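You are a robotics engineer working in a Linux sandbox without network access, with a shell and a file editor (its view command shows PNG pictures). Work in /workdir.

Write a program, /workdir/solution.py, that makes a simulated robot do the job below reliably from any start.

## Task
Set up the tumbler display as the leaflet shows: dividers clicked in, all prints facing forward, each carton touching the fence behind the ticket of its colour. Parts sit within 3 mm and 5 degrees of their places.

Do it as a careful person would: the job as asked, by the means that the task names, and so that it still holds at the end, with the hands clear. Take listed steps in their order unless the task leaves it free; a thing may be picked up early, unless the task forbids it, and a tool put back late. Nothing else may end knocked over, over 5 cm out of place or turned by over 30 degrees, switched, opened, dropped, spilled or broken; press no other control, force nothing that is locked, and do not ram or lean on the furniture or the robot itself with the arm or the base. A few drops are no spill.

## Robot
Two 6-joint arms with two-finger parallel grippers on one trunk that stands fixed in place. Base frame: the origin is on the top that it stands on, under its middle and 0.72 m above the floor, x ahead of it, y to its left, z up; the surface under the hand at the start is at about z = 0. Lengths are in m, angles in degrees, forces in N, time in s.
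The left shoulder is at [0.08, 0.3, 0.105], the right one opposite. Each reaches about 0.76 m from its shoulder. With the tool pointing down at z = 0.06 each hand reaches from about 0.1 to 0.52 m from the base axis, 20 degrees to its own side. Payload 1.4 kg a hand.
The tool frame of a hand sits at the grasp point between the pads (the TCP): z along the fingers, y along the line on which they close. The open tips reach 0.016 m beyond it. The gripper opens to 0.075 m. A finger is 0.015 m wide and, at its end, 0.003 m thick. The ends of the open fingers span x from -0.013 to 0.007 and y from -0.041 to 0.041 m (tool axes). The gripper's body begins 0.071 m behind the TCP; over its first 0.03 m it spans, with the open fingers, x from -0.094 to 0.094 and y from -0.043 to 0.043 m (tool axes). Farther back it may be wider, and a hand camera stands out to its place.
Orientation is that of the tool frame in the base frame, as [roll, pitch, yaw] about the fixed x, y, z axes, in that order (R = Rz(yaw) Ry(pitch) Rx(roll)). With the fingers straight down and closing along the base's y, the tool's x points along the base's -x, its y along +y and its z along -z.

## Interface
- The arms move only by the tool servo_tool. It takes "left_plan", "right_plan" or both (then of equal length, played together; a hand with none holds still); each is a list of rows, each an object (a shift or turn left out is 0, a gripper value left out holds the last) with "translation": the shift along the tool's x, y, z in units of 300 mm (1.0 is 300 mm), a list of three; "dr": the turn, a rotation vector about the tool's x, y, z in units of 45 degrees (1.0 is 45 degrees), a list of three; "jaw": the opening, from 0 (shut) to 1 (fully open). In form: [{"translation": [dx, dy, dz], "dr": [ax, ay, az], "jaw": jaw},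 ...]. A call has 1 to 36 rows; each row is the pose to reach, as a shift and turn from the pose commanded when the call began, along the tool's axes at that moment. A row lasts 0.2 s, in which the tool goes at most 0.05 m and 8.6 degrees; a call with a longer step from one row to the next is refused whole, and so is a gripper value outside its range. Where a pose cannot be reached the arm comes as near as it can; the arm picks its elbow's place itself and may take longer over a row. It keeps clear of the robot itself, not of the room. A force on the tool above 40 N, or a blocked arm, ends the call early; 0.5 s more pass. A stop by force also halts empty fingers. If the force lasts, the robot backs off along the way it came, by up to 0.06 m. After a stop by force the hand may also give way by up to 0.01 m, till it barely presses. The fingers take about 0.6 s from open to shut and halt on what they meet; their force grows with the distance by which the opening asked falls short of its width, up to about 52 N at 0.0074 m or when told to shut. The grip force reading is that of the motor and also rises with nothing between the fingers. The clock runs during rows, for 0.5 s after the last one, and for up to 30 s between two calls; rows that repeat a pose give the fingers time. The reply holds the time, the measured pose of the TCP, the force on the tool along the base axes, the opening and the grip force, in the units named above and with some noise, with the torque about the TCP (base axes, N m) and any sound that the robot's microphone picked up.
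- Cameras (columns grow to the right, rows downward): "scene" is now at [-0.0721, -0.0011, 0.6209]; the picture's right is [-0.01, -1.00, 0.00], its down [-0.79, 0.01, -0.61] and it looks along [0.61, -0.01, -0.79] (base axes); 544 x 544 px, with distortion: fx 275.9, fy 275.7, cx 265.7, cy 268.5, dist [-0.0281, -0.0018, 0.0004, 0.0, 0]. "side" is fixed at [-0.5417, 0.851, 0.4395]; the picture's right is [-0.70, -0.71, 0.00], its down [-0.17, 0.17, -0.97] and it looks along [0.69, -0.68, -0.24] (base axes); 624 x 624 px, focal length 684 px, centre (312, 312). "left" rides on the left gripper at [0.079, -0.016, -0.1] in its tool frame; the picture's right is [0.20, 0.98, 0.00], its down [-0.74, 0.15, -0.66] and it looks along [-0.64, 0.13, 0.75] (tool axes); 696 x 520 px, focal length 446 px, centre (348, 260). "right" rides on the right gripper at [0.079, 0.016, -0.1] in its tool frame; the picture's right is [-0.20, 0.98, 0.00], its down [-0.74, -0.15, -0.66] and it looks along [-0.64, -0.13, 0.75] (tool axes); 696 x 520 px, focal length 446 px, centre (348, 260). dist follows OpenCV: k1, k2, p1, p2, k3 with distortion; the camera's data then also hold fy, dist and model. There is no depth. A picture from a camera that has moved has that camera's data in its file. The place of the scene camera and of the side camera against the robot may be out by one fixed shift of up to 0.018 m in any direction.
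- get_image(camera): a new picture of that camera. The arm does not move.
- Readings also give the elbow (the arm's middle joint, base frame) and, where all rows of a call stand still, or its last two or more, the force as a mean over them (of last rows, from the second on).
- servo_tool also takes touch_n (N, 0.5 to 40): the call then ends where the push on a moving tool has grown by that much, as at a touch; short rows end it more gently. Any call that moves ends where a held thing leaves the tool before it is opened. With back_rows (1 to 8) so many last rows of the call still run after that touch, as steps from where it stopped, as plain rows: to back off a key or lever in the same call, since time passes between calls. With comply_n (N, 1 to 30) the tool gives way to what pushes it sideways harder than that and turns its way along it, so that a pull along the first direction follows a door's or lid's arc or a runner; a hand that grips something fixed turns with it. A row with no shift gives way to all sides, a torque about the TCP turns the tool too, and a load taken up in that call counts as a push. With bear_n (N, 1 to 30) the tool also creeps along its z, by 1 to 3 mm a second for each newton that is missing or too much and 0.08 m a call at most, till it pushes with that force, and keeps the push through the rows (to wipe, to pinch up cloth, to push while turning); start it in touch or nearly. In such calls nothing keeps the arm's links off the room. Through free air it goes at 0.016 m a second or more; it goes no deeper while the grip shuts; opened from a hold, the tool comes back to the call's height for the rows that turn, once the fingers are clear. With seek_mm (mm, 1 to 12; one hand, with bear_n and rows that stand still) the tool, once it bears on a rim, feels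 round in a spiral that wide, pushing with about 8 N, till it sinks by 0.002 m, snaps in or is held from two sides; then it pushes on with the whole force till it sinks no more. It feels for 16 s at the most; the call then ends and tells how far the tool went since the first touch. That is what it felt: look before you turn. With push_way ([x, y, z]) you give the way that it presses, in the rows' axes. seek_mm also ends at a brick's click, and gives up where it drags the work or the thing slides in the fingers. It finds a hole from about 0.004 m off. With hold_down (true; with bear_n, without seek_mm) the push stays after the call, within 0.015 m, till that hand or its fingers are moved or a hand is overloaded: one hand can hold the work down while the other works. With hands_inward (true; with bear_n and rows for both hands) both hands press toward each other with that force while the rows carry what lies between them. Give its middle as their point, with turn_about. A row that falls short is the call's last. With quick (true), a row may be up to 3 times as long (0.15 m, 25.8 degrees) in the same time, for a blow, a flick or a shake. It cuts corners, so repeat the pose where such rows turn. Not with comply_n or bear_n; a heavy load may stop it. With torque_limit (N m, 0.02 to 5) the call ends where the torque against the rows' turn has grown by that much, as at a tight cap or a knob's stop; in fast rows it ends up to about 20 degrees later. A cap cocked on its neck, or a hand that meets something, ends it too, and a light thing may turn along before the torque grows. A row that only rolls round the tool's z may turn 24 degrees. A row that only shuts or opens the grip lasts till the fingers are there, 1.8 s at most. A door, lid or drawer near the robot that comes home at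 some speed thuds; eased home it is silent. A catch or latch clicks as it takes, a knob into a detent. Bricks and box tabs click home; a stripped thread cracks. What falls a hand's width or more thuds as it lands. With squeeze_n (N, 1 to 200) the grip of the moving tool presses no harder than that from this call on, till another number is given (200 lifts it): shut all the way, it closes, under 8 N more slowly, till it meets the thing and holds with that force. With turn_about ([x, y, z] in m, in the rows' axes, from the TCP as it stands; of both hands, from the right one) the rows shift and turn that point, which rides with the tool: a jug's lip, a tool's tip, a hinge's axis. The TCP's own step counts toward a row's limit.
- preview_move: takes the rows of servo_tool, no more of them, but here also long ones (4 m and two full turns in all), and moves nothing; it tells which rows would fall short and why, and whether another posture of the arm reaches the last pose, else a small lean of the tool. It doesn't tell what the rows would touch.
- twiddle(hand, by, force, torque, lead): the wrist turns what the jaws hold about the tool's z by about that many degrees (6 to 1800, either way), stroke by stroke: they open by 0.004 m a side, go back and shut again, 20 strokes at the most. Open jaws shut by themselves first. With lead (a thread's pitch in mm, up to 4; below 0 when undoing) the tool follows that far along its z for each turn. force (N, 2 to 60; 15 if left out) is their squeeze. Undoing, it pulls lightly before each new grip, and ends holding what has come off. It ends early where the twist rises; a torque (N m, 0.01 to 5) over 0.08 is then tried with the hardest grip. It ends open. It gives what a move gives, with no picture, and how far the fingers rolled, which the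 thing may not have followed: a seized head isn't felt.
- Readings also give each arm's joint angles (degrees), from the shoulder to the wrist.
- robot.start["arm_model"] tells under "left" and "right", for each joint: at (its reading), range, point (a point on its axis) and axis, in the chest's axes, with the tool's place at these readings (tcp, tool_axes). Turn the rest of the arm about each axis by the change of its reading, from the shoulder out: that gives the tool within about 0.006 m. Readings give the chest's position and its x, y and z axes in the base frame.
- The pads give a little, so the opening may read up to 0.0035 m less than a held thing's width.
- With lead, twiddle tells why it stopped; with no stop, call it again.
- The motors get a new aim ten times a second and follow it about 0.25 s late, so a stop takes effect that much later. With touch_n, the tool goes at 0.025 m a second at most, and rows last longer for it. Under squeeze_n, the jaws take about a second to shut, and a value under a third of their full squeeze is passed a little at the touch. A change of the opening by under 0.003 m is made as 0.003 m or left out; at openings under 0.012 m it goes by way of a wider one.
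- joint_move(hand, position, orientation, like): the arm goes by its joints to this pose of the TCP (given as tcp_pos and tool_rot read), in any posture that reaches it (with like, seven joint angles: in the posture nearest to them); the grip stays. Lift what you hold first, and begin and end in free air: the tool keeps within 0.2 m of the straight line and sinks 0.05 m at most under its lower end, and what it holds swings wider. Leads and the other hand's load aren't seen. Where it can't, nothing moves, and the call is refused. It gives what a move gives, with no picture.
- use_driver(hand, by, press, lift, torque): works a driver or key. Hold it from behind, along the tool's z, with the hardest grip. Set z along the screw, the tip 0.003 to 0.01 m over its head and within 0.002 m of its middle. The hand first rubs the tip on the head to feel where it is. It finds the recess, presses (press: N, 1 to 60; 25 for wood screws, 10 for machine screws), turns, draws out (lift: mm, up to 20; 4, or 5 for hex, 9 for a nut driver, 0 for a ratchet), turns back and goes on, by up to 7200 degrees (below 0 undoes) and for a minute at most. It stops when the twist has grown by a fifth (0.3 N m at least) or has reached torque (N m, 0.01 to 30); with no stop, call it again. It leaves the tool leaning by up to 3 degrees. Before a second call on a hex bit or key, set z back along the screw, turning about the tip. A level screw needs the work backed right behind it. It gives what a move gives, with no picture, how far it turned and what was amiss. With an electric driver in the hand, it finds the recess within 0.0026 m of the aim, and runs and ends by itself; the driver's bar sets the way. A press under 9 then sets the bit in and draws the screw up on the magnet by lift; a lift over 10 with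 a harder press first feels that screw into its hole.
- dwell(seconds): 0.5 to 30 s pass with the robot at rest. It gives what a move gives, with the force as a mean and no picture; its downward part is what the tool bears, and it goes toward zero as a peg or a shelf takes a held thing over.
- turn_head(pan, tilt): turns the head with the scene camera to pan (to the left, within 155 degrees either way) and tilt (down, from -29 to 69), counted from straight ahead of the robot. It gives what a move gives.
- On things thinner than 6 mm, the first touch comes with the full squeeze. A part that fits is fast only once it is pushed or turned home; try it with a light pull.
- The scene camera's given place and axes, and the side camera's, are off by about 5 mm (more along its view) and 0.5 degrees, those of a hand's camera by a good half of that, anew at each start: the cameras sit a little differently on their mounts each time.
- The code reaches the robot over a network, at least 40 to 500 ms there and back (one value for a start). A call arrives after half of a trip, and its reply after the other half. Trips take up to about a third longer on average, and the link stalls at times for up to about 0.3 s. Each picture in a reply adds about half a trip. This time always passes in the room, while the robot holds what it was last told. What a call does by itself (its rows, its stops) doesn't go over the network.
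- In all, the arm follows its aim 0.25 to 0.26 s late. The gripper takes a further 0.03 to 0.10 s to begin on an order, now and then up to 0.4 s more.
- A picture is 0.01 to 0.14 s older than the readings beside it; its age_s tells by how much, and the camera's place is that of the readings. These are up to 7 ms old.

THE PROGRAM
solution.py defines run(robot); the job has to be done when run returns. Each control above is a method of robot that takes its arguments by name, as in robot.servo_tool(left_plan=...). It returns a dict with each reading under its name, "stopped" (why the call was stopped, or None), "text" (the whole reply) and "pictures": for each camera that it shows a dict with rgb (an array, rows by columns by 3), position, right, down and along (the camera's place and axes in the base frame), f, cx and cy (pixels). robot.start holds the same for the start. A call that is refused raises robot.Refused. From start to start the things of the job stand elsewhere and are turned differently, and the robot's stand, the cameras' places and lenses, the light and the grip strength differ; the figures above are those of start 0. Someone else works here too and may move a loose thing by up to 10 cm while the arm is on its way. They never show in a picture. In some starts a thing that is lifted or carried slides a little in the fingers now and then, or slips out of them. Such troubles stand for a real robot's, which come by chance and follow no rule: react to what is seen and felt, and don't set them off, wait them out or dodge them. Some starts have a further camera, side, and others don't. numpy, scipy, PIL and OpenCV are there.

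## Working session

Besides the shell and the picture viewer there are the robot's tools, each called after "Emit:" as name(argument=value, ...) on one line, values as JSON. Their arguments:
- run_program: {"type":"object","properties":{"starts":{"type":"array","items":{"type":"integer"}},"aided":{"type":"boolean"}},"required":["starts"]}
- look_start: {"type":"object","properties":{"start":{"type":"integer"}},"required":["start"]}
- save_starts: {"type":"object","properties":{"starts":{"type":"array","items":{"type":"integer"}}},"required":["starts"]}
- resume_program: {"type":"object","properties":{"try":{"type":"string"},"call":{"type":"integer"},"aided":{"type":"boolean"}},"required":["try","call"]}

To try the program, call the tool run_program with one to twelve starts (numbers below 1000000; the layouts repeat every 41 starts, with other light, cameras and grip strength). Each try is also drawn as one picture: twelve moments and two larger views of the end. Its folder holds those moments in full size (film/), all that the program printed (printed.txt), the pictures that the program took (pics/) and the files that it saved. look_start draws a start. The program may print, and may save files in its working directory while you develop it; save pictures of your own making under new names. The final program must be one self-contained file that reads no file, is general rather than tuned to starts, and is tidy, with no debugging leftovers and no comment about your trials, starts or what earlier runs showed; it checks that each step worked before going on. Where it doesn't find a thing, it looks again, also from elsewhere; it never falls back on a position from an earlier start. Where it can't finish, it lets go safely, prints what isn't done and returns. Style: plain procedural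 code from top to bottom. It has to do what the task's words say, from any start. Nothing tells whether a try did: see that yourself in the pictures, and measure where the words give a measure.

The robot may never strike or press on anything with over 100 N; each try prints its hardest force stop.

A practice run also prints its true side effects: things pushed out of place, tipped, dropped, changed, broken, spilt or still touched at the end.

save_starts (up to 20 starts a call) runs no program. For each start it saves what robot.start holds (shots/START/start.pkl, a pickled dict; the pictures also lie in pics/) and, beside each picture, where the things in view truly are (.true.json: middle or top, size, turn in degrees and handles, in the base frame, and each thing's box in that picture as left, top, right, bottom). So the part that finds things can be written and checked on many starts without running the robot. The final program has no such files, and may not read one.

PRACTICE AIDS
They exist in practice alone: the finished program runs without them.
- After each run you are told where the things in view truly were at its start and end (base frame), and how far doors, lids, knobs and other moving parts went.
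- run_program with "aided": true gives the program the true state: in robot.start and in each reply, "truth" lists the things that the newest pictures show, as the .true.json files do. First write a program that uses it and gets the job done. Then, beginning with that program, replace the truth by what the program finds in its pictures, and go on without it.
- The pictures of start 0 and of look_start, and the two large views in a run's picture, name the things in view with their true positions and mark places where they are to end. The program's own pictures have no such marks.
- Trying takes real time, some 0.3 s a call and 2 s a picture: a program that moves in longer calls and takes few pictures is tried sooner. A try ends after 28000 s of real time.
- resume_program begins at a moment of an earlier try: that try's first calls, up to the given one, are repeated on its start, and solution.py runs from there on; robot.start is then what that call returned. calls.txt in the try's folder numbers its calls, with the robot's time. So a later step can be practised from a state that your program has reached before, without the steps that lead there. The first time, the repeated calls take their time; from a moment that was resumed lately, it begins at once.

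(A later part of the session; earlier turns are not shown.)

```bash
cd /workdir/src; cat h_parts*
```

```text
# ---------------------------------------------------------------- taking and setting the parts
# The thing 'place' is where the held part is to go: on the deck, or back in its rack.

CARTON_SQUEEZE = 9


def lose(name):
    THINGS[name]['lost'] = True
    raise Trouble(f'the {name} is not where it was')


def lies(name):
    return THINGS[name]['on'] is None and pose_of(name)[2, 2] < 0.5


def upright(name):
    """A thing's pose, but for the lean of a small plate in its slot: closing fingers take that out."""
    T = pose_of(name)
    return T if name == 'header' or lies(name) else place(*T[:2, 3], yaw_of(T), T[2, 3])


def spare_base(hand, goal, opening):
    """Shifts a pose of the tool along the pads, by as little as keeps the fingers off the arm's own base."""
    along = np.cross(goal[:3, 1], (0, 0, 1))
    goals = shift(*np.outer(along * np.sign(along @ (goal[:3, 3] - BASE[hand])), np.arange(11) * MM)) @ goal
    return goals[np.minimum(off_base(hand, goals, opening), 0.001).argmax()]


def close_on(hand, name, chosen, thickness):
    """Comes up to a thing, looking as it goes, and grips it with the chosen grasp. Gives that grasp's pose."""
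    kind, base = THINGS[name]['kind'], THINGS[name]['on']
    grasp, _, away = (part[chosen] for part in GRASPS[kind])
    opening = HANDLING[kind]['opening']
    if kind == 'ticket' and off_base(hand, upright(name) @ grasp, opening) < 0.003:
        opening = NARROW
    approach(hand, upright(name) @ grasp @ away, name, opening)
    doubt(name, IN_SLOT if base else ON_TABLE)
    for ahead in (0.5, 0):
        if name not in look([hand], *[base] * bool(base), name):
            lose(name)
        ARMS[hand]['away'] = shift(*away[:3, 3] * (1 - ahead))
        goals = [upright(name) @ grasp @ shift(*away[:3, 3] * k) for k in (ahead + 0.4, ahead)]
        if glide(hand, [spare_base(hand, goal, opening) for goal in goals]):
            raise Trouble(f'the hand met something on its way to the {name}')
    stop = grip(hand, 0, CARTON_SQUEEZE if kind == 'carton' else 200)
    DEV.say('  gripped', ARMS[hand]['width'], f(inv(pose_of(name) @ grasp) @ pose_of(hand)))  #D
    if stop or not max(EMPTY, thickness - 0.0035) < ARMS[hand]['width'] < thickness + 0.002:
        grip(hand, opening)
        lose(name)
    return grasp


def let_go(hand, opening):
    """Opens the fingers and draws the hand back the way it came."""
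    grip(hand, opening)
    away, ARMS[hand]['away'] = ARMS[hand]['away'], None
    glide(hand, [pose_of(hand) @ away])


def in_lane(name):
    """Tells whether this is a carton that is down in its lane."""
    if name not in CARTONS:
        return False
    miss = twist(inv(pose_of('deck') @ homes('carton', LANES[THINGS[name]['colour']])[0]) @ pose_of(name))
    return (np.abs(miss) < (0.01, 0.05, 0.03, 0.25, 0.25, 0.25)).all()


def take(hand, name, chosen):
    """Takes a part with this grasp and lifts it out."""
    kind = THINGS[name]['kind']
    THINGS[name]['tried'][HANDS.index(hand), 0, chosen] += 0.15 * (kind != 'carton')
    grasp = close_on(hand, name, chosen, SIZE[kind][1] * MM)
    start = upright(name)
    lift = 0.006 if in_lane(name) else HANDLING[kind]['lift'] + (THINGS[name]['on'] == 'deck') * 0.02
    x, _, z, _, pitch, _ = twist(inv(grasp) @ inv(start) @ pose_of(hand))
    held = grasp @ shift(x, 0, z) @ turn(1, pitch)
    set_thing(name, hand, inv(held), [0] * 6, retries=0)
    if glide(hand, [shift(z=lift) @ start @ held]):
        raise Trouble(f'the {name} did not come out')
    slid(name, (2.5, 0.3, 2.5, 0.5, 2, 0.5))
    look([hand], name)


def tool_for(name, T):
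    """The tool's pose with a held part at the pose T against its place."""
    return pose_of('place') @ T @ inv(THINGS[name]['at'])


def put(hand, name, stages, end=0, step=0.003):
    """Takes a held part through stages against its place: a pose each, and the force (N)
    with which the middle or an end of its foot is to push there."""
    foot, stages = pose_of('place') @ shift(end * HANDLING[THINGS[name]['kind']]['foot'] / 2), stages[:1] + stages
    stop = glide(hand, [tool_for(name, T) for T, _ in stages], step, [push(force, foot) for _, force in stages], angle=1.2)
    if stop:
        raise Trouble(f'with the {name}: {stop}')


def offset(name, end=0):
    """Where the middle or an end of a part's foot is against its place, and how it is turned."""
    corner = shift(end * HANDLING[THINGS[name]['kind']]['foot'] / 2)
    return twist(inv(pose_of('place') @ corner) @ pose_of(name) @ corner)


def measure(eyes, name, end=0):
    """Looks at a part and at what it is to go into, and gives its offset."""
    base = THINGS['place']['on']
    if THINGS[name]['on'] in HANDS:
        slid(name, IN_HAND)
    found = look(eyes, base, name)
    for thing in (base, name):
        if thing not in found and thing not in look({*eyes, 'scene'}, thing):
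            lose(thing)
    DEV.say('  offset', f(offset(name, end)), 'sd', f(np.sqrt(np.diag(doubt_between(name, base, pose_of(name))))), [ARMS[h]['force'] for h in HANDS if riders_of(h)])  #D
    DEV.check(name)  #D
    return offset(name, end)


def observe(hand, name):
    """Brings the other hand to where it sees a held part at its place. Gives the cameras to look with."""
    watching = watch(other(hand), name, THINGS['place']['on'])
    return [other(hand)] * watching + [hand] + ['scene'] * (name == 'header' or not watching)


def feel(hand, name, end, pose_for, at, way, mark, most, load=0.0, peck=0.0):
    """Slides a corner of a held part from a point along a way, bearing down with a load (N), until it has passed
    a mark on that way or holds against the most push. Gives where it got to, and whether it was held. With a
    peck (N) the corner is pressed down wherever it catches, and counts as held only if it then sinks."""
    way, force = np.array(way), 0.0
    if peck:
        put(hand, name, [(pose_for(at), (0, 0, -peck))], end)
    start = now = offset(name, end)[:3]
    for _ in range(36):
        here = at + way * ((now - at) @ way)
        put(hand, name, [(pose_for(here + 0.0015 * way), force * way - (0, 0, load))], end)
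        before, now = now, offset(name, end)[:3]
        gone = (now - before) @ way
        DEV.trail.append(np.r_[now / MM, force])  #D
        if peck and (now[2] < max(start[2], before[2] - 0.0006) or force > 1.2):
            here = at + way * ((now - at) @ way - 0.0005 * force)
            put(hand, name, [(pose_for(here), -0.4 * way - (0, 0, peck))], end)
            DEV.trail.append(np.r_[offset(name, end)[:3] / MM, -peck])  #D
            if offset(name, end)[2] < start[2] - 0.0017:
                DEV.felt(way, start, True)  #D
                return offset(name, end)[:3], True
        force = max(0.0, force + 0.5 * (gone < 0.0007) - 0.4 * (gone > 0.0025))
        if force > most or now @ way > mark:
            break
    DEV.felt(way, start, force > most and not peck)  #D
    return now, force > most and not peck


def bearable(name, end):
    """The pushes (N) along a held plate and down that a corner of its foot takes without its turning in the fingers."""
    x, _, z = inv(THINGS[name]['at'])[:3, 3]
    return np.clip(0.22 / z, 1.4, 2.4), np.clip(0.25 / abs(end * HANDLING[THINGS[name]['kind']]['foot'] / 2 - x), 2, 3.5)


def find_slot(hand, name):
    """Lowers one corner of a held plate beside its slot, and feels for the slot and then for its end.
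    The place is moved to where it was felt. Gives that end and the side that the plate leans to."""
    kind, goal, rim = THINGS[name]['kind'], THINGS['place']['at'], THINGS['place']['depth']
    ways = [(end, side) for end in (-1, 1) for side in (-1, 1) if kind != 'ticket' or side < 0]
    q = ik(hand, np.array([[tool_for(name, entering(kind, *way, (0, 0, z))) for way in ways] for z in (rim + 0.02, rim - 0.005)]))
    room = np.minimum(clearance(hand, q, hand_balls(hand, 0.004), obstacles()) / MM, slack(q)).min(0)
    liking = [2 * bearable(name, end)[1] + 2 * end * goal[1, 0] - 3 * side * goal[1, 1] * (kind == 'fence') for end, side in ways]
    end, side = ways[(np.minimum(room, 12) + liking - 20 * (room < 0)).argmax()]
    DEV.say('  ways', g(room), end, side, g(bearable(name, end)))  #D
    pose_for, inset = partial(entering, kind, end, side), 0.005 - 0.002 * (end * goal[1, 0] < -0.5)
    along, down = bearable(name, end)
    approach(hand, tool_for(name, pose_for((-end * inset, -side * 0.003, rim + 0.03))), 'place')
    eyes = observe(hand, name)
    for back in (0.0035, 0.005, 0.0025, 0.0065):
        measure(eyes, name, end)
        at = np.array([-end * inset, -side * back, rim + 0.007])
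        glide(hand, [tool_for(name, pose_for(at + (0, 0, z))) for z in (0.006, 0.003)], 0.005)
        measure(eyes, name, end)
        settle(hand, tool_for(name, pose_for(at)), (pose_of('place') @ shift(end * HANDLING[kind]['foot'] / 2))[:3, 3] + (0, 0, at[2]))
        top, rests = feel(hand, name, end, pose_for, at, (0, 0, -1), 0.006 - rim, 1.4)
        at[2] = top[2] - 0.001
        now, sunk = feel(hand, name, end, pose_for, at, (0, side, 0), 0.005, 3.4, 1.3, down) if rests else (top, False)
        if sunk and abs(now[1]) < 0.0045:
            at[1:] = now[1], top[2] - HANDLING[kind]['deep']
            now, stops = feel(hand, name, end, pose_for, at, (end, 0, 0), 0.009, along, 0.8)
            put(hand, name, [(pose_for((now[0], *at[1:])), (0, 0, -1.5))], end)
            now = offset(name, end)[:3]
            DEV.say('  felt', f(now - (0, 0, rim)), 'top', f(top - (0, 0, rim)), stops)  #D
            if stops and now[2] < top[2] - 0.0012:
                THINGS['place']['at'] = goal @ shift(end * max(end * now[0] - 0.0008, -0.0025), now[1], top[2] - rim)
                return end, side
        glide(hand, [shift(z=rim + 0.014 - offset(name, end)[2]) @ pose_of(hand)], 0.005)
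    raise Trouble(f'the {name} does not find its slot')


def check_seat(name, across=np.inf):
    """Takes a close look at a part that was set in, and a second one if it seems off. Tells whether it sits right,
    and no farther to one side than given."""
    kind, thing, looks = THINGS[name]['kind'], THINGS[name], 0
    limits = np.array(HANDLING[kind]['within']) * np.repeat([MM, DEG], 3)
    facing = ANYHOW if kind == 'carton' else FACE_ON
    set_thing('place', thing['on'], thing['home'], [0] * 6)
    thing['at'] = thing['home']
    for hand in best_eyes(name, facing) * 2:
        set_thing(name, thing['on'], thing['home'], (3, 7, 0.5, 0.5, 0.5, 3) if kind == 'carton' else (1, 0.7, 3, 3.5, 1.5, 0.4))
        if inspect(name, [hand], facing):
            DEV.say('  seat', name, f(offset(name)))  #D
            DEV.check(name)  #D
            right = (np.abs(offset(name)) <= limits).all() and abs(offset(name)[0]) < across
            looks += 1
            if right or looks == 2:
                return right
    return False if looks else lose(name)


def release(hand, name, across=np.inf):
    """Lets a part go in its place and checks that it sits there."""
    set_thing(name, THINGS['place']['on'], THINGS[name]['home'], IN_SLOT)
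    let_go(hand, HANDLING[THINGS[name]['kind']]['loose'])
    if not check_seat(name, across):
        raise Trouble(f'the {name} does not sit right')


def insert(hand, name):
    """Sets a held plate into its slot and presses it home; a divider must click."""
    kind, rim = THINGS[name]['kind'], THINGS['place']['depth']
    ARMS[hand]['heard'] = ''
    end, side = find_slot(hand, name)
    force = (end * 0.8 * bearable(name, end)[0], 0, -1.5)
    put(hand, name, [(entering(kind, end, side, (end * 0.001, 0, rim - deep), tilt, lean), force)
                     for deep, tilt, lean in ((0.006, 1, 1), (0.006, 1, 0), (0.008, 0, 0))] + [(np.eye(4), (0, 0, -2))], end)
    DEV.say('  level', f(offset(name)))  #D
    if max(offset(name, end)[2] for end in (-1, 1)) > rim - 0.001:
        raise Trouble(f'the {name} sticks on the rim of its slot')
    clicks, before = kind == 'divider' and THINGS['place']['on'] == 'deck', 2
    for force in (12, 18, 24, 30, 35) if clicks else (4, 7, 11):
        put(hand, name, [(np.eye(4), (0, 0, -before)), (np.eye(4), (0, 0, -force))])
        DEV.say('  press', force, f(offset(name)), ARMS[hand]['force'], [x for x in ARMS[hand]['heard'].splitlines() if 'heard' in x])  #D
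        before, home = force, 'snap' in ARMS[hand]['heard'] if clicks else offset(name)[2] < 0.001
        if home:
            break
    put(hand, name, [(np.eye(4), (0, 0, -force)) for force in (before, 1, 0)], step=0.006)
    if not home and (clicks or offset(name)[2] > rim / 2):
        raise Trouble(f'the {name} does not go home')
    release(hand, name)


def top_of(hand, name):
    """How far forward the top of a seated plate leans in the play of its slot, as a hand's camera sees it;
    NaN if it doesn't."""
    thing = THINGS[name]
    set_thing(name, thing['on'], thing['home'], (0.7, 0.4, 0.4, 4.2, 0.3, 0.3))
    found = name in look([hand], thing['on'], name)
    top = inv(thing['home']) @ thing['at'] @ shift(z=SIZE[thing['kind']][2] * MM)
    DEV.say('  lean', name, found, g(-top[1, 3] / MM), ARMS[hand]['width'])  #D
    DEV.check(name)  #D
    return -top[1, 3] if found else np.nan


def leans(name):
    """Looks along a seated plate from two places. Tells whether it leans by nearly all of its play; for the fence,
    which the cartons back, only forward counts."""
    tops = []
    for hand in np.repeat(best_eyes(name, EDGE_ON), 2):
        if len(tops) < 2:
            park(other(hand))
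            top = top_of(hand, name) if watch(hand, name, THINGS[name]['on'], facing=EDGE_ON) else np.nan
            tops += [] if np.isnan(top) else [top]
    top = sum(tops) / max(1, len(tops))
    return top > 0.0012 if name == 'fence' else abs(top) > 0.002


def tip_ticket(hand, name, guide):
    """Rocks a ticket between the opened fingers, so that it drops home, and leans it back as far as it goes.
    Then the hand stands still and the fingers close by small steps, until the ticket is just past upright.
    That draws its foot to the middle of the slot, where it can't lean far to either side."""
    ARMS[hand]['away'] = inv(guide) @ shift(z=0.03) @ guide
    swinging = shift(z=-0.096 - carry(guide, spots((-13, 7), [0], [16]))[:, 2].min()) @ guide
    for _ in range(5):
        for opening, y in ((0.013, 2.5), (0.013, -2.5), (0.013, 7), (0.013, 2.5), (0.024, -3.5)):
            if abs(ARMS[hand]['width'] - opening) > 0.002:
                grip(hand, opening)
            glide(hand, [pose_of('place') @ shift(z=0.125) @ turn(0, y / 96) @ swinging], 0.002)
        start = top_of(hand, name)
        if np.isnan(start):
            continue
        for opening in np.arange(23, 5, -1) * MM:
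            grip(hand, opening + 0.0042)
            grip(hand, opening)
            if top_of(hand, name) - start > 0.0037:
                break
        grip(hand, max(0.02, opening + 0.0042))
        if 0.0035 < top_of(hand, name) - start < 0.0049:
            break
    let_go(hand, ARMS[hand]['width'])


def nudge_plate(name):
    """Brings a hand to a plate that leans, and stands it up: a ticket between the opened fingers, the fence
    with the shut ones from the front, each time a little farther. Tells whether a hand gets there."""
    thing = THINGS[name]
    guides, dislike, opening = NUDGES[thing['kind']]
    tools = pose_of('place') @ guides
    eases = np.array([ease(hand, np.stack([tools, shift(z=0.03) @ tools]), opening, obstacles(name)) for hand in HANDS])
    if eases.max() <= 0:
        return False
    liking = eases - 0.5 * dislike + RANDOM.uniform(0, 0.15, eases.shape) - 0.2 * np.c_[[parked(hand) for hand in HANDS]]
    k, chosen = np.unravel_index(np.where(eases > 0, liking, -9).argmax(), eases.shape)
    hand, guide = HANDS[k], guides[chosen]
    DEV.say('NUDGE', name, hand, f(guide), eases.max())  #D
    park(other(hand))
    approach(hand, pose_of('place') @ shift(z=0.03) @ guide, name, opening)
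    ARMS[hand]['away'] = inv(guide) @ shift(0, -0.012 * (name == 'fence'), 0.03) @ guide
    advance = [(0, 0.0055 + 0.0015 * thing['nudges'], 0)] * (name == 'fence')
    for at in [(0, 0, 0.016), (0, 0, 0)] + advance:
        look([hand], thing['on'], name)
        goal = pose_of('place') @ shift(*at) @ guide
        settle(hand, goal, (goal @ shift(z=0.016))[:3, 3])
    thing['nudges'] += 1
    if name == 'fence':
        DEV.check(name)  #D
        let_go(hand, 0)
    else:
        tip_ticket(hand, name, guide)
    return True


def straighten(name):
    """Nudges a seated plate for as long as it leans in its slot, three times at the most. The fence is nudged once
    in any case, for the cartons leave it leaning forward."""
    thing = THINGS[name]
    while not check_seat(name) or name == 'fence' and not thing['nudges'] or leans(name):
        if thing['nudges'] >= 3 or not nudge_plate(name):
            print(f'The {name} may lean in its slot.')
            return


def insert_ticket(hand, name):
    """Puts a ticket's foot into its slot, then stands it up with the opened fingers, so that it drops home."""
    rim = THINGS['place']['depth']
    end, side = find_slot(hand, name)
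    put(hand, name, [(entering('ticket', end, side, (end * 0.001, 0, rim - 0.004), tilt), (end * 1.5, 0, -1.5))
                     for tilt in (1, 0, 0)], end)
    DEV.say('  level', f(offset(name)))  #D
    if max(offset(name, end)[2] for end in (-1, 1)) > rim - 0.0008:
        raise Trouble(f'the {name} sticks on the rim of its slot')
    put(hand, name, [(inv(pose_of('place')) @ pose_of(name), (0, 0, 0))])
    guide = TICKET_GUIDE @ inv(THINGS[name]['at'])
    set_thing(name, THINGS['place']['on'], THINGS[name]['home'], IN_SLOT)
    grip(hand, 0.008)
    tip_ticket(hand, name, guide)
    if not check_seat(name):
        straighten(name)
```

```bash
cd /workdir/src; cat g_grasps* j_deck*; cd ../dev; ls; cat dbg.py; cat exp2.py; cat build.py
```

```text
# ---------------------------------------------------------------- choosing grasps

# The steps of the leaflet: each part with its place along the deck, in mm.
LANES = {'yellow': -66, 'pink': 0, 'blue': 66}
STEPS = ([('header', 0)] + [('divider', x) for x in (-99, -33, 33, 99)] + [('fence', 0)]
         + [(kind, x) for kind in ('carton', 'ticket') for x in LANES.values()])
# For each kind of thing, in m and degrees: the opening to come with and to let go with, how far the hand stands
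# back, how far it lifts, the length of the foot, its depth in the deck, the tilt and lean to go in with and how
# deep, and by how many mm and degrees it may seem off its place in the end.
HANDLING = {
    'header': dict(opening=0.03, loose=0.016, back=0.06, lift=0.027, foot=0.21, depth=0.031, tilt=4.5, lean=5,
                   deep=0.006, within=(3, 3, 4, 5, 2, 3)),
    'divider': dict(opening=0.022, loose=0.014, back=0.045, lift=0.035, foot=0.08, depth=0.01, tilt=6, lean=7,
                    deep=0.006, within=(4, 4, 5, 7, 5, 5)),
    'fence': dict(opening=0.022, loose=0.012, back=0.04, lift=0.035, foot=0.21, depth=0.011, tilt=5, lean=5,
                  deep=0.006, within=(3, 3, 4, 9, 2, 3)),
    'ticket': dict(opening=0.02, loose=0.012, back=0.035, lift=0.035, foot=0.048, depth=0.011, tilt=7, lean=17,
                   deep=0.003, within=(3, 3, 4, 9, 5, 5)),
    'carton': dict(opening=0.075, loose=0.07, back=0.06, lift=0.03, foot=0.056, depth=0.0, tilt=9, lean=2.5,
                   within=(4.5, 2.4, 3, 5, 5, 4.5)),
    'deck': dict(opening=0.036, loose=0.03, back=0.04, lift=0.0)}
PRESS = {'divider': 26}
NARROW = 0.009


def homes(kind, x):
    """The place of a part on the deck; a plain part may go in either way round."""
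    y, rim = {'header': (72, 38), 'divider': (8, 18), 'fence': (-52, 18), 'ticket': (-75, 18), 'carton': (-22.5, 18)}[kind]
    turns = {'divider': [90, -90], 'fence': [0, 180]}.get(kind, [0])
    return place(x * MM, y * MM, np.array(turns) * DEG, rim * MM - HANDLING[kind]['depth'])


def parts_for(kind, x):
    """The parts that are still to be set and would do for a step."""
    return [name for name, thing in THINGS.items() if thing['kind'] == kind and not thing.get('done')
            and LANES.get(thing.get('colour'), x) == x]


def grasp_set(kind):
    """Poses of the tool on a thing, how much each is disliked, and the way back from it in the tool's axes.
    The deck is held by its ridge. The hand comes to the header's sides and to a ticket's corners from aside."""
    tilts = np.arange(-60, 61, 7.5)
    if kind == 'header':
        spots = [(x, 160, a) for x in np.linspace(-75, 75, 5) for a in tilts]
        spots += [(k * 80, z, k * a) for k in (-1, 1) for z in (65, 80, 100, 130, 160) for a in np.arange(25, 101, 10)]
    else:
        xs, zs = {'divider': (np.arange(-24, 25, 12), [38]), 'fence': (np.arange(-82.5, 83, 16.5), [34]),
                  'carton': ([0], [107, 92]), 'ticket': ([-6, 0, 6], [37]), 'deck': (np.arange(-90, 91, 30), [38])}[kind]
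        spots = [(x, z - 6 * abs(np.sin(a * DEG)) * (kind != 'deck'), a) for x in xs for z in zs for a in tilts]
        spots += [(k * 24, 35, k * a) for k in (-1, 1) for a in (30, 35, 40) if kind == 'ticket']
        spots += [(0, 70, k * 90) for k in (-1, 1) if kind == 'carton']
    faces = np.arange(0, 360, 90 if kind == 'carton' else 180) * DEG
    poses = np.array([shift(y=RIDGE[1][1] * MM * (kind == 'deck')) @ turn(2, face) @ shift(x * MM, 0, z * MM)
                      @ turn(1, np.pi + a * DEG) for x, z, a in spots for face in faces])
    best = {'header': 35, 'fence': 45}.get(kind, 0)
    dislike = [abs(abs(x) - best) / SIZE[kind][0] + (a / 70) ** 2 * (0.2 if kind == 'header' else 1) for x, _, a in spots]
    body = hand_balls('right', 0)[FINGERS:] * (1, 0, 1, 1)
    free = gap(carry(poses, body[:, :3]), body[:, 3], [box(np.eye(4), SIZE[kind])]) > 0.003
    away = np.tile([0, 0, -HANDLING[kind]['back']], (len(poses), 1))
    aside = np.abs(poses[:, 0, 3]) > {'header': 0.078, 'ticket': 0.02}.get(kind, 1)
    away[aside] = poses[aside, 0, :3] * np.sign(poses[aside, :1, 3]) * (HANDLING[kind]['back'] - 0.005)
    deep = (kind == 'carton') & (poses[:, 2, 3] < 0.095)
    away[deep, 2] -= 0.012
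    dislike = np.repeat(dislike, len(faces)) + 0.55 * aside * (kind == 'ticket') - 0.3 * deep
    return poses[free], dislike[free], shift(*away[free].T)


GRASPS = {kind: grasp_set(kind) for kind in HANDLING}


def entering(kind, end, side, at, tilt=1.0, lean=1.0):
    """The pose of a part against its place. It tilts to one end and leans to one side, so that one corner of its
    foot is the lowest; that corner is this far from where it is to end."""
    how = HANDLING[kind]
    corner = shift(end * how['foot'] / 2)
    return (corner @ shift(*at) @ turn(0, -side * lean * how['lean'] * DEG)
            @ turn(1, end * tilt * how['tilt'] * DEG) @ inv(corner))


# A ticket goes in leaning forward, for the hand has no room before the cartons. Then the opened
# fingers stand it up, so that it drops home: they are where they would hold it in this pose.
TICKET_GUIDE = shift(0, -0.0025, 0.04) @ turn(0, 22 * DEG) @ shift(z=-0.03)
# The poses of the tool from which it nudges a plate upright, how much each is disliked, and the opening to come with.
FENCE_SPOTS = [(x, a, face) for x in np.linspace(-0.099, 0.099, 13) for a in (-0.5, -0.25, 0, 0.25, 0.5) for face in (0, np.pi)]
NUDGES = {'ticket': (TICKET_GUIDE @ GRASPS['ticket'][0], GRASPS['ticket'][1], 0.02),
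          'fence': (np.array([shift(x, -0.009, 0.028) @ turn(0, 33 * DEG) @ turn(2, face) @ shift(z=0.007 * abs(a))
                              @ turn(1, np.pi + a) @ shift(z=-0.016) for x, a, face in FENCE_SPOTS]),
                    np.array([3 * abs(x) + a * a for x, a, _ in FENCE_SPOTS]), 0)}


def taking(kind, T):
    """The poses that the tool passes to take a thing at T, for each grasp."""
    G = T @ GRASPS[kind][0]
    return np.stack([G, G @ GRASPS[kind][2], shift(z=HANDLING[kind]['lift']) @ G])


def setting(kind, T, grasps=None):
    """The poses that the tool passes to set a part into its place T, for each grasp."""
    if kind == 'carton':
        above = shift(z=0.06) @ T @ entering(kind, 1, 1, (0.003, 0.008, 0), lean=0)
    else:
        above = T @ entering(kind, 1, -1, (0, 0, 0.03 + HANDLING[kind]['depth']), 0, kind == 'ticket')
    seated, (G, _, away) = T @ TICKET_GUIDE if kind == 'ticket' else T, grasps or GRASPS[kind]
    return np.stack([seated @ G, seated @ G @ away, above @ G])


def ease(hand, poses, opening, boxes, press=0, leeway=0):
    """How easily the arm takes all poses along the first axis, and presses down in the first with a force:
    from 0 (just) to 1; below 0 it can't. In the later ones, where the hand stands back or lifts, the tool may lean."""
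    q = ik(hand, poses)
    q[1, ..., 3] -= np.clip(q[1, ..., 3] - 75 * DEG, 0, 8 * DEG)
    q[2:, ..., 3] -= np.clip(q[2:, ..., 3] - 83 * DEG, 0, 4 * DEG)
    score = np.minimum((slack(q - ARMS[hand]['bias']).min(0) - 1) / 20, 1)
    some = score > 0
    if press and some.any():
        aim = q[0, some] - press * jacobian(hand, q[0, some])[:, 2] / STIFFNESS
        room = clearance(hand, aim, hand_balls(hand, 0)[FINGERS:], ROOM[1:], False) / 0.015
        score[some] = np.minimum(score[some], np.minimum(slack(aim - ARMS[hand]['bias']) / 10 + 0.2, room))
    if boxes and some.any():
        balls = hand_balls(hand, opening)
        body = clearance(hand, q[:, some], balls[FINGERS:], boxes, False, leeway) / 0.015
        fingers = (gap(carry(poses[:, some], balls[:FINGERS, :3]), balls[:FINGERS, 3], boxes) + 0.002) / 0.005
        score[some] = np.minimum(score[some], np.minimum(body, fingers).min(0))
    return score


def off_base(hand, tools, opening):
    """How far the fingers at these poses, as the motors read them, are from what the robot keeps free round its base."""
    balls = hand_balls(hand, opening)[:FINGERS]
    centres = carry(fk(hand, motor_angles(hand, ik(hand, tools))), balls[:, :3]) - BASE[hand]
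    return (norm(centres[..., :2], axis=-1) - balls[:, 3]).min(-1) - 0.061


def ease_to_take(hand, kind, T, boxes):
    """How easily a hand takes a thing at T, for each grasp. For a ticket, it may come close to the arm's own base."""
    poses = taking(kind, T)
    if kind != 'ticket':
        return ease(hand, poses, HANDLING[kind]['opening'], boxes)
    room = off_base(hand, poses[0], NARROW) + 0.008 * (np.abs(GRASPS[kind][0][:, 0, 3]) > 0.02)
    return np.minimum(ease(hand, poses, HANDLING[kind]['opening'], boxes, leeway=0.008), room / 0.02)


def grasp_scores(name, sources, places):
    """For each hand, each pair of a source and a place, and each grasp: how well it brings a part there."""
    kind = THINGS[name]['kind']
    boxes, how = obstacles(name), HANDLING[kind]
    both = np.array([np.minimum(ease_to_take(hand, kind, sources[:, None], boxes),
                                ease(hand, setting(kind, places[:, None]), how['loose'], boxes, PRESS.get(kind)))
                     for hand in HANDS])
    tried = THINGS[name].setdefault('tried', np.zeros((2, 1, both.shape[-1])))
    return np.where(both > 0, np.sqrt(np.abs(both)) - 0.5 * GRASPS[kind][1] - tried, -np.inf)


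def best_grasp(name, places):
    """The score, hand, grasp and place with which a part gets most easily to one of these places (base frame)."""
    scores = grasp_scores(name, pose_of(name)[None], places)
    hand, k, grasp = np.unravel_index(scores.argmax(), scores.shape)
    return scores.max(), HANDS[hand], grasp, k


# ---------------------------------------------------------------- turning the deck to where the arms can work on it


def deck_ease(decks, steps, boxes=None):
    """For each of the steps to come and each pose of the deck: how easy the hardest step up to that one would be.
    With boxes (and one pose) the arms' room is checked too."""
    built = [box(np.eye(4), *part) for part in SHAPES['deck']['blocks']]
    built += [box(homes(kind, x)[0], SIZE[kind]) for kind, x in STEPS if (kind, x) not in steps]
    least = np.ones((len(steps) + 1, len(decks)))
    for k, (kind, x) in enumerate(steps):
        how, alive = HANDLING[kind], np.flatnonzero(least[k] > 0)
        best = np.zeros(len(alive))
        display = [(to_box @ inv(decks[0]), half) for to_box, half in built if boxes]
        gone = [name for step in steps[:k] if step[0] != kind for name in parts_for(*step)]
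        takes = np.sort([[ease_to_take(hand, kind, pose_of(name), obstacles(name, *gone, *on_deck()) + display)
                          for hand in HANDS] for name in parts_for(kind, x)], 0)[-1 - sum(s[0] == kind == 'divider' for s in steps[:k])]
        if kind == 'carton' or set(parts_for(kind, x)) & set(on_deck()):
            takes[:] = max(0.3, takes.max())
        for hand, take in zip(HANDS, takes) if len(alive) else ():
            body = hand_balls(hand, how['loose'])[FINGERS:]
            for home in homes(kind, x):
                tools = setting(kind, home)
                limit = np.minimum(take, gap(carry(tools, body[:, :3]), body[:, 3], built).min(0) / 0.015)
                limit = np.minimum(limit, 1.2 - 0.7 * GRASPS[kind][1])
                for some in np.array_split(np.flatnonzero(limit > 0), 8):
                    poses = decks[alive, None] @ tools[:, None, some]
                    eases = ease(hand, poses, how['loose'], boxes and boxes + display, boxes and PRESS.get(kind))
                    best = np.maximum(best, np.minimum(eases, limit[some]).max(1, initial=0))
        least[k + 1] = 0
        least[k + 1, alive] = np.minimum(least[k, alive], best)
        built.append(box(homes(kind, x)[0], SIZE[kind]))
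    return least[1:]


def worth_of(eases):
    """How good a pose of the deck is: from 0 to 1, by how many steps in a row are easy there."""
    eases = np.sqrt(np.minimum(2 * eases, 1))
    return (eases[0] + eases.mean(0) + eases[-1]) / 3


def on_deck():
    return ['deck'] + riders_of('deck')


def deck_steps(A, B):
    """How far poses of the deck are from each other, in steps of 20 mm or 10 degrees."""
    D = inv(A) @ B
    return np.hypot(norm(D[..., :2, 3], axis=-1) / 0.02, np.arctan2(D[..., 1, 0], D[..., 0, 0]) / (10 * DEG))


def deck_way(steps, now):
    """Poses that lead the deck, past all that stands round it, to a place that is worth clearly more for these
    steps than now; and that place's worth."""
    here, boxes = pose_of('deck'), obstacles(*on_deck())
    x, y, yaw = np.mgrid[-10:11, -10:11, -18:19]
    decks = place(here[0, 3] + x * 0.02, here[1, 3] + y * 0.02, yaw_of(here) + yaw * 10 * DEG)
    rim = shape(ring(0, 0, *SIZE['deck'][:2], 10), [], 15)['points']
    room = gap(carry(decks, rim), 0, boxes[1:] + [box(shift(*BASE[hand][:2]), (100, 210, 100)) for hand in HANDS])
    free = (room > min(0.008, room[10, 10, 18] - 0.003)) & (np.abs(decks[..., 0, 3] - 0.31) < max(0.13, abs(here[0, 3] - 0.31) + 0.01))
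    toll = np.where(free, 100 * np.maximum(0, 0.03 - room), np.inf)
    for T in WORLD['stuck']:
        toll += 8 * (deck_steps(decks, T) < 1.2)
    strides = norm(np.mgrid[-1:2, -1:2, -1:2], axis=0)
    cost = np.where(x * x + y * y + yaw * yaw, np.inf, 0)
    for _ in range(40):
        cost = np.minimum(cost, grey_erosion(cost, structure=-strides, mode='constant', cval=np.inf) + toll)
    cells = np.argwhere(np.isfinite(cost) & (room > 0.015) & ((x + y + yaw) % 3 == 0))
    worth = worth_of(deck_ease(decks[tuple(cells.T)], steps))
    bonus = 3 * np.minimum(room - 0.04, 0)[tuple(cells.T)] - 0.004 * cost[tuple(cells.T)]
    best, cost = (now + 0.03 if now > 0.1 else -1, [], now), np.pad(cost, 1, constant_values=np.inf)
    for _ in range(30 if len(cells) else 0):
        k = np.where(worth > 0, worth + bonus, -np.inf).argmax()
        if worth[k] <= 0 or worth[k] + bonus[k] < best[0] + 0.03:
            break
        exact, way, cell = worth_of(deck_ease(decks[tuple(cells[k])][None], steps, boxes))[0], [], cells[k]
        while cost[tuple(cell + 1)] > 0:
            way.insert(0, decks[tuple(cell)])
            around = cost[tuple(slice(i, i + 3) for i in cell)] + np.where(strides, strides, np.inf)
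            cell = cell + np.unravel_index(around.argmin(), around.shape) - 1
        if exact > now + 0.03 and exact + bonus[k] > best[0]:
            grips = grips_for(way)
            exact *= grips < 5
            if exact and exact + bonus[k] - 0.02 * grips > best[0]:
                best = exact + bonus[k] - 0.02 * grips, way, exact
                DEV.say('   candidate', f(way[-1]), g([worth[k], exact, bonus[k], grips], 2))  #D
        near = np.abs(cells - cells[k]).max(1) <= 2
        worth[near] = np.minimum(worth[near], exact + 0.1)
        worth[k] = 0
    return best[1:]


def deck_grasp(way):
    """The hand, the handle (the deck's ridge, or the header once that is in it) and the grasp that bring the deck
    farthest along these poses, and over how many of them."""
    handle = 'header' if THINGS['header']['on'] == 'deck' else 'deck'
    here, grasps, best = pose_of('deck'), inv(pose_of('deck')) @ pose_of(handle) @ GRASPS[handle][0], (0, None, None, 0)
    lead = np.clip(wrap(yaw_of(way[-1]) - yaw_of(here)), -25 * DEG, 25 * DEG)
    tools = np.array(way)[:, None] @ grasps
    ahead = shift(*tools[..., :3, 3].T).swapaxes(0, 1)
    ahead = ahead @ turn(2, lead) @ inv(ahead) @ tools
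    for hand in HANDS:
        start = ease(hand, taking(handle, pose_of(handle))[:2], HANDLING[handle]['opening'], obstacles(handle))
        along = np.minimum.accumulate(np.minimum(start, ease(hand, np.stack([tools, ahead]), 0.02, obstacles(*on_deck()))))
        score = np.sqrt(np.clip(along, 0, 0.5)).sum(0) * (1 - 0.3 * GRASPS[handle][1] - 2 * grasps[:, 2, 3])
        if score.max() > best[0]:
            best = (score.max(), hand, score.argmax(), (along[:, score.argmax()] > 0).sum())
    return best[1], handle, best[2], best[3]


def grips_for(way):
    """How many grips it takes to bring the deck along these poses; 5 stands for too many."""
    here, grips = THINGS['deck']['at'], 0
    while way and grips < 5:
        count = deck_grasp(way)[3]
        THINGS['deck']['at'], way, grips = way[count - 1], way[count:], grips + 1 if count else 5
    THINGS['deck']['at'] = here
    return grips


def drag_deck(way):
    """Slides the deck along these poses, as far as one grip allows. The grip gives, so the hand has to lead;
    it bears down on the header to keep that in its slot. Gives the poses that are left."""
    hand, handle, chosen, count = deck_grasp(way)
    if not count:
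        return []
    DEV.say('DRAG', hand, handle, f(GRASPS[handle][0][chosen]), count, 'of', len(way), f(pose_of('deck')), f(way[-1]))  #D
    park(other(hand))
    close_on(hand, handle, chosen, (RIDGE[0] if handle == 'deck' else SIZE[handle])[1] * MM)
    start = pose_of('deck')
    aim, grasp, spent = pose_of(hand), inv(start) @ pose_of(hand), 0
    for _ in range(count + 6):
        here, before = pose_of('deck'), pose_of(hand)
        sizes = deck_steps(here, np.array(way[:count]))
        k = min(sizes.argmin() + (2 if sizes.min() < 1 else 1), count - 1)
        miss = twist(inv(here) @ way[k]) * (1, 1, 0, 0, 0, 1) * min(0.9, 2 / sizes[k])
        lag = twist(inv(here @ grasp) @ here @ nudge(miss) @ inv(here) @ aim)
        excess = max(1, norm(lag[:3]) / 0.09, norm(lag[3:]) / (60 * DEG))
        goal, spent = here @ grasp @ nudge(lag / excess), spent + (excess > 1)
        if sizes[-1] < 0.4 or spent > 2 or slack(ik(hand, goal)) < 0:
            break
        down = [push((0, 0, -5 * (handle == 'header')), shift(*pose_of(hand)[:3, 3]))] * 2
        stop = glide(hand, [aim, goal], 0.008 if norm(lag[:3]) < 0.04 else 0.004, down)
        aim, moved = pose_of(hand) if stop else goal, twist(inv(here) @ pose_of(hand) @ inv(before) @ here)
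        displace('deck', moved * (0.8, 0.8, 0, 0, 0, 0.7), (10, 10, 0, 0, 0, 6))
        found = look(['scene', hand], 'deck')
        DEV.say('  drag', k, f(inv(way[k]) @ pose_of('deck')), 'lag', f(lag), 'grip', f(inv(pose_of('deck') @ grasp) @ pose_of(hand)), ARMS[hand]['width'], ARMS[hand]['force'])  #D
        if stop or not found or not EMPTY < ARMS[hand]['width'] < 0.03:
            break
    if ARMS[hand]['width'] > EMPTY:
        glide(hand, [aim, pose_of('deck') @ grasp], 0.008, np.zeros((2, 6)))
    let_go(hand, HANDLING[handle]['opening'])
    doubt('deck', (5, 5, 0, 0, 0, 3))
    look(['scene', hand], 'deck')
    sizes = deck_steps(pose_of('deck'), np.array(way))
    if deck_steps(start, pose_of('deck')) < 0.4:
        WORLD['stuck'].append(way[k])
        return []
    return way[sizes.argmin() + (sizes.min() < 0.8):]


def arrange(steps):
    """Brings the deck to where the next steps are easy; cartons that hem it in are set aside first."""
    aside = []
    for attempt in range(7):
        eases = deck_ease(pose_of('deck')[None], steps, obstacles(*on_deck()))
        now = worth_of(eases)[0]
        DEV.say('  deck ease', g(eases, 2), now)  #D
        if now > 0.8 or (eases[0, 0] > 0.25 and (steps != STEPS or attempt > 1)):
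            return
        way, worth = deck_way(steps, now)
        if worth < 0.45 and make_room('deck', 0.3, aside):
            continue
        if not way:
            return
        for _ in range(5):
            way = drag_deck(way)
            if len(way) < 2 or worth_of(deck_ease(pose_of('deck')[None], steps, obstacles(*on_deck())))[0] > worth - 0.05:
                break
F
S
all3.sh
an1.py
an10.py
an11.py
an12.py
an13.py
an14.py
an15.py
an16.py
an2.py
an20.py
an21.py
an22.py
an3.py
an30.py
an4.py
an40.py
an41.py
an42.py
an43.py
an44.py
an45.py
an46.py
an47.py
an48.py
an49.py
an5.py
an50.py
an51.py
an6.py
an7.py
an8.py
an9.py
br.py
build.py
chk.py
cx.py
dbg.py
e1.py
e2.py
e20.py
e3.py
e4.py
e5.py
ed.py
endchk.py
ev.sh
ex1.py
ex2.py
ex3.py
ex4.py
ex5.py
ex6.py
ex7.py
ex8.py
ex9.py
exp1.py
exp1m.py
exp2.py
exp3.py
explib.py
f1.py
f2.py
fits.pkl
fr.py
fs.py
g1.py
g2.py
g3.py
kin.py
kin0.py
lean_stat.py
lg.py
lim.pkl
ln.py
load.py
mont.py
mv.py
mv2.py
names.py
p1.py
p2.py
p3.py
p4.py
p5.py
plot.py
pr.sh
q1.py
replay.py
rp.py
sm.sh
study.py
study2.py
t1.py
t2.py
t3.py
t4.py
t5.py
t6.py
t7.py
t8.py
t9.py
tk.py
top.py
views0.pkl
import os,pickle,time
class DEV:
    n=0; last=None; im=None; log=[]; out='.'; quiet=False; truth=None
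    def draw(im,view,model,T,boxes,col,scale=1):
        k,uv,n=in_sight(view,model,T,boxes)
        for u in uv: cv2.circle(im,tuple((((u+.5)*scale-.5)*16).astype(int)),12,col,-1,cv2.LINE_AA,4)
    def image(view,scale=1):
        im=np.clip(view['rgb'][...,::-1],0,255).astype('u1').copy()
        return cv2.resize(im,None,fx=scale,fy=scale,interpolation=cv2.INTER_CUBIC)
    def located(view,name,m,T0,T1,boxes,share,seen,z,found):
        if view['rgb'] is not DEV.last: DEV.last=view['rgb']; DEV.n+=1; DEV.im=DEV.image(view); DEV.row=0
        if not found: DEV.draw(DEV.im,view,m,T0,boxes,(255,0,255))
        DEV.draw(DEV.im,view,m,T1,boxes,(0,255,0) if found else (0,0,255)); DEV.row+=1
        cv2.putText(DEV.im,f'{DEV.n} {name} {share:.2f} {seen} z{norm(z):.1f}',(4,len(DEV.im)-16*DEV.row+10),0,.5,(0,255,255),1,cv2.LINE_AA)
        cv2.imwrite(f'{DEV.out}/v{DEV.n:03d}.jpg',DEV.im)
        v=twist(inv(T0)@T1)
        if not DEV.quiet: print(f'    v{DEV.n} {view["camera"][:5]} {name} {"ok" if found else "MISS"} {share:.2f}/{seen} z={norm(z):.1f}',f(v))
def f(v):
    v=np.asarray(v)
    if v.shape==(4,4): v=twist(v)
    return '['+' '.join('%.1f'%x for x in v[:3]/MM)+(' | '+' '.join('%.1f'%x for x in v[3:]/DEG) if len(v)>3 else '')+']'
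def g(v,k=1): return '['+' '.join('%.*f'%(k,x) for x in np.ravel(v))+']'
def _sent(hand,part,opening,options,reply):
    DEV.log.append(('move',hand,np.vstack([ARMS[hand]['aim'],part]),ARMS[hand]['q'],opening,options,{k:v for k,v in reply.items() if k!='truth'}))
    if reply.get('truth'): DEV.truth=reply['truth']
DEV.sent=_sent
DEV.say=lambda *a:print(*a,flush=True)
def _true(x):
    return place(*x['centre'][:2],x['yaw']*DEG+(np.pi/2 if 'divider' in x['name'] else 0),x['centre'][2])
def _check(name):
    tr=WORLD['robot'].truth if hasattr(WORLD['robot'],'truth') else None
    if not tr: return
    D=[x for x in tr if 'deck' in x['name']]; k=THINGS[name]['kind']; c=pose_of(name)@shift(z=SIZE[k][2]/2e3)
    X=[x for x in tr if k in x['name']]
    if not D or not X: return
    x=min(X,key=lambda x:norm(x['centre']-c[:3,3])); D=place(*D[0]['centre'][:2],D[0]['yaw']*DEG)
    print('  TRUE',name,'in deck',f((inv(D)@_true(x))[:3,3]),'believed',f((inv(pose_of('deck'))@c)[:3,3]),'tilt',x['tilt'],'yaw',round(np.degrees(yaw_of(inv(D)@_true(x)))),x['foot_top_z'])
DEV.check=_check
def _end():
    tr=WORLD['robot'].get_image(camera='scene').get('truth') or []
    D=[place(*x['centre'][:2],x['yaw']*DEG) for x in tr if 'deck' in x['name']]
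    for x in tr if D else []: print('END',x['name'],f((inv(D[0])@_true(x))[:3,3]),'tilt',x['tilt'],'yaw',round(np.degrees(yaw_of(inv(D[0])@_true(x)))))
DEV.end=_end
DEV.trail=[]; DEV.placed={}
def _felt(way,start,held):
    k=int(np.abs(way).argmax()); t=np.array(DEV.trail); DEV.trail=[]
    print('  feel',g(way,0),'from',f(start),'to',f(t[-1,:3]*MM),'held' if held else 'free',len(t))
    print('    trail',' '.join('%.1f%s/%.1f'%(r[k],'' if k==2 else ',%.1f'%r[2],r[3]) for r in t))
DEV.felt=_felt
def _moved(tr):
    D=[place(*x['centre'][:2],x['yaw']*DEG) for x in tr if 'deck' in x['name']]
    for x in tr if D else []:
        p=(inv(D[0])@_true(x))[:3,3]/MM; z=[v for k,v in (('carton',81),('ticket',26),('fence',25),('divider',36)) if k in x['name']]
        if z and abs(p[0])<110 and abs(p[1])<86 and abs(p[2]-z[0])<2:
            key=(x['name'],round(p[0]/33)); v=np.r_[p[:2],x['tilt']]; old=DEV.placed.get(key)
            if old is None or (np.abs(v-old)>(2.4,2.2,2.5)).any():
                if old is not None: print('  MOVED',key,g(old),'->',g(v),'v',DEV.n)
                DEV.placed[key]=v
class Spy:
    def __init__(s,r): s.r=r; s.truth=r.start.get('truth'); s.start=r.start; s.Refused=r.Refused
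    def __getattr__(s,k):
        def call(**kw):
            r=getattr(s.r,k)(**kw)
            DEV.pics+=k=='get_image'
            if k=='get_image' and r.get('truth'): s.truth=r['truth']; _moved(s.truth)
            return r
        return call
def setup_truth(robot):
    begin(robot if isinstance(robot,Spy) else Spy(robot))
    add_truth(robot.start['truth'])
def add_truth(tr):
    O={}
    for x in tr: O.setdefault(x['name'],[]).append(place(*x['centre'][:2],x['yaw']*DEG))
    def add(n,k,on,T,s):
        if n not in THINGS: set_thing(n,on,T,s,kind=k,shape=SHAPES[k])
    F=(4,4,.1,.02,.02,1)
    if 'display deck' in O: add('deck','deck',None,O['display deck'][0],F)
    if 'header board' in O:
        H=O['header board'][0]; add('header rack','header rack',None,H,F); add('header','header','header rack',shift(z=.005),IN_SLOT); add('fence','fence','header rack',shift(0,-.046,.005),IN_SLOT)
        add('divider rack','divider rack',None,H@place(.03,-.174,np.pi/2),F)
        for i in range(4): add(f'divider {i+1}','divider','divider rack',shift(0,.04*i-.06,.006),IN_SLOT)
        add('ticket rack','ticket rack',None,H@shift(.58,-.214),F)
        for c,x in (('blue',-.062),('yellow',0),('pink',.062)): add(f'ticket {round(x/.062)+2}','ticket','ticket rack',shift(x,0,.005),IN_SLOT); THINGS[f'ticket {round(x/.062)+2}']['colour']=c
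    for i,T in enumerate(O.get('little tumbler carton',[])): add(list(LANES)[i]+' carton','carton',None,T,F); THINGS[list(LANES)[i]+' carton'].update(colour=list(LANES)[i],votes=np.array([1.,0,0,0]))
    if 'leaflet' in O and 'leaflet' not in THINGS: set_thing('leaflet',None,O['leaflet'][0]@shift(0,-.094)@LEAFLET_LEAN,(4,4,4,1,1,1),kind='leaflet',shape=SHAPES['leaflet'])
def run(robot):
    import traceback,sys
    old=sys.stdout; sys.stdout=open('out.txt','w',buffering=1)
    try: run2(Spy(robot)); DEV.end()
    except Exception: traceback.print_exc(file=sys.stdout); print('CRASH'); old.write(traceback.format_exc()[-200:])
    finally: pickle.dump(DEV.log,open('log.pkl','wb')); sys.stdout=old
DEV.pics=0; DEV.ring=[]; DEV.troubles=0
def snapshot():
    import copy
    return copy.deepcopy(({n:{k:v for k,v in t.items() if k!='shape'} for n,t in THINGS.items()},{h:dict(a,heard='') for h,a in ARMS.items()},WORLD['errors'],DEV.pics,DEV.n))
def restore(s):
    import copy
    T,A,WORLD['errors'],DEV.pics,DEV.n=copy.deepcopy(s); THINGS.clear(); THINGS.update(T); ARMS.update(A)
    for n,t in THINGS.items(): t['shape']=SHAPES.get(t['kind'] or n) if 'fingers' not in n else finger_shape(n.split()[0],.075)
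_take_view=take_view
def take_view(eye):
    DEV.ring=DEV.ring[-11:]+[(eye,snapshot())]
    return _take_view(eye)
def _trouble(self,*a):
    Exception.__init__(self,*a)
    if 'OFFLINE' in globals(): return
    import traceback
    DEV.troubles+=1; print('RAISE',DEV.troubles,*a,'@',' '.join(x.name for x in traceback.extract_stack()[-7:-1]),'call',len(DEV.log)+DEV.pics)
    if DEV.troubles<12: pickle.dump(DEV.ring+[('now',snapshot())],open(f'trouble{DEV.troubles}.pkl','wb'))
Trouble.__init__=_trouble

def doubt_between(name, on, T):
    A = outward(inv(T)) @ (errors_of(name) - errors_of(on))
    return A @ WORLD['errors'] @ A.T

def run2(robot):
    begin(robot)
    for hand in HANDS:
        drive(hand, way_up(hand), 0.025, 7)
        calibrate(hand)
    persist(get_to_know)
    for k in (3,2,1):
        persist(do_step, STEPS[-k:])
    for name in RACKS['ticket rack']:
        set_thing('place','deck',THINGS[name]['home'],[0]*6)
        persist(nudge_plate,name)
    for hand in HANDS: get_clear(hand)
import glob,sys,re
src=''.join(open(n).read()+'\n' for n in sorted(glob.glob('/workdir/src/[a-z]_*.py')))
args=sys.argv[1:]
if args==['final']:
    src=''.join(l for l in src.splitlines(True) if not l.rstrip().endswith('#D'))
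    src=re.sub(r'\n+(# -----)',r'\n\n\n\1',src); src=re.sub(r'\n{2,}(def |class )',r'\n\n\n\1',src).rstrip()+'\n'
else:
    src+='\nrun2=run\n'+open('/workdir/dev/dbg.py').read()+''.join(open(a).read() for a in args)
open('/workdir/solution.py','w').write(src)
compile(src,'solution.py','exec')
```

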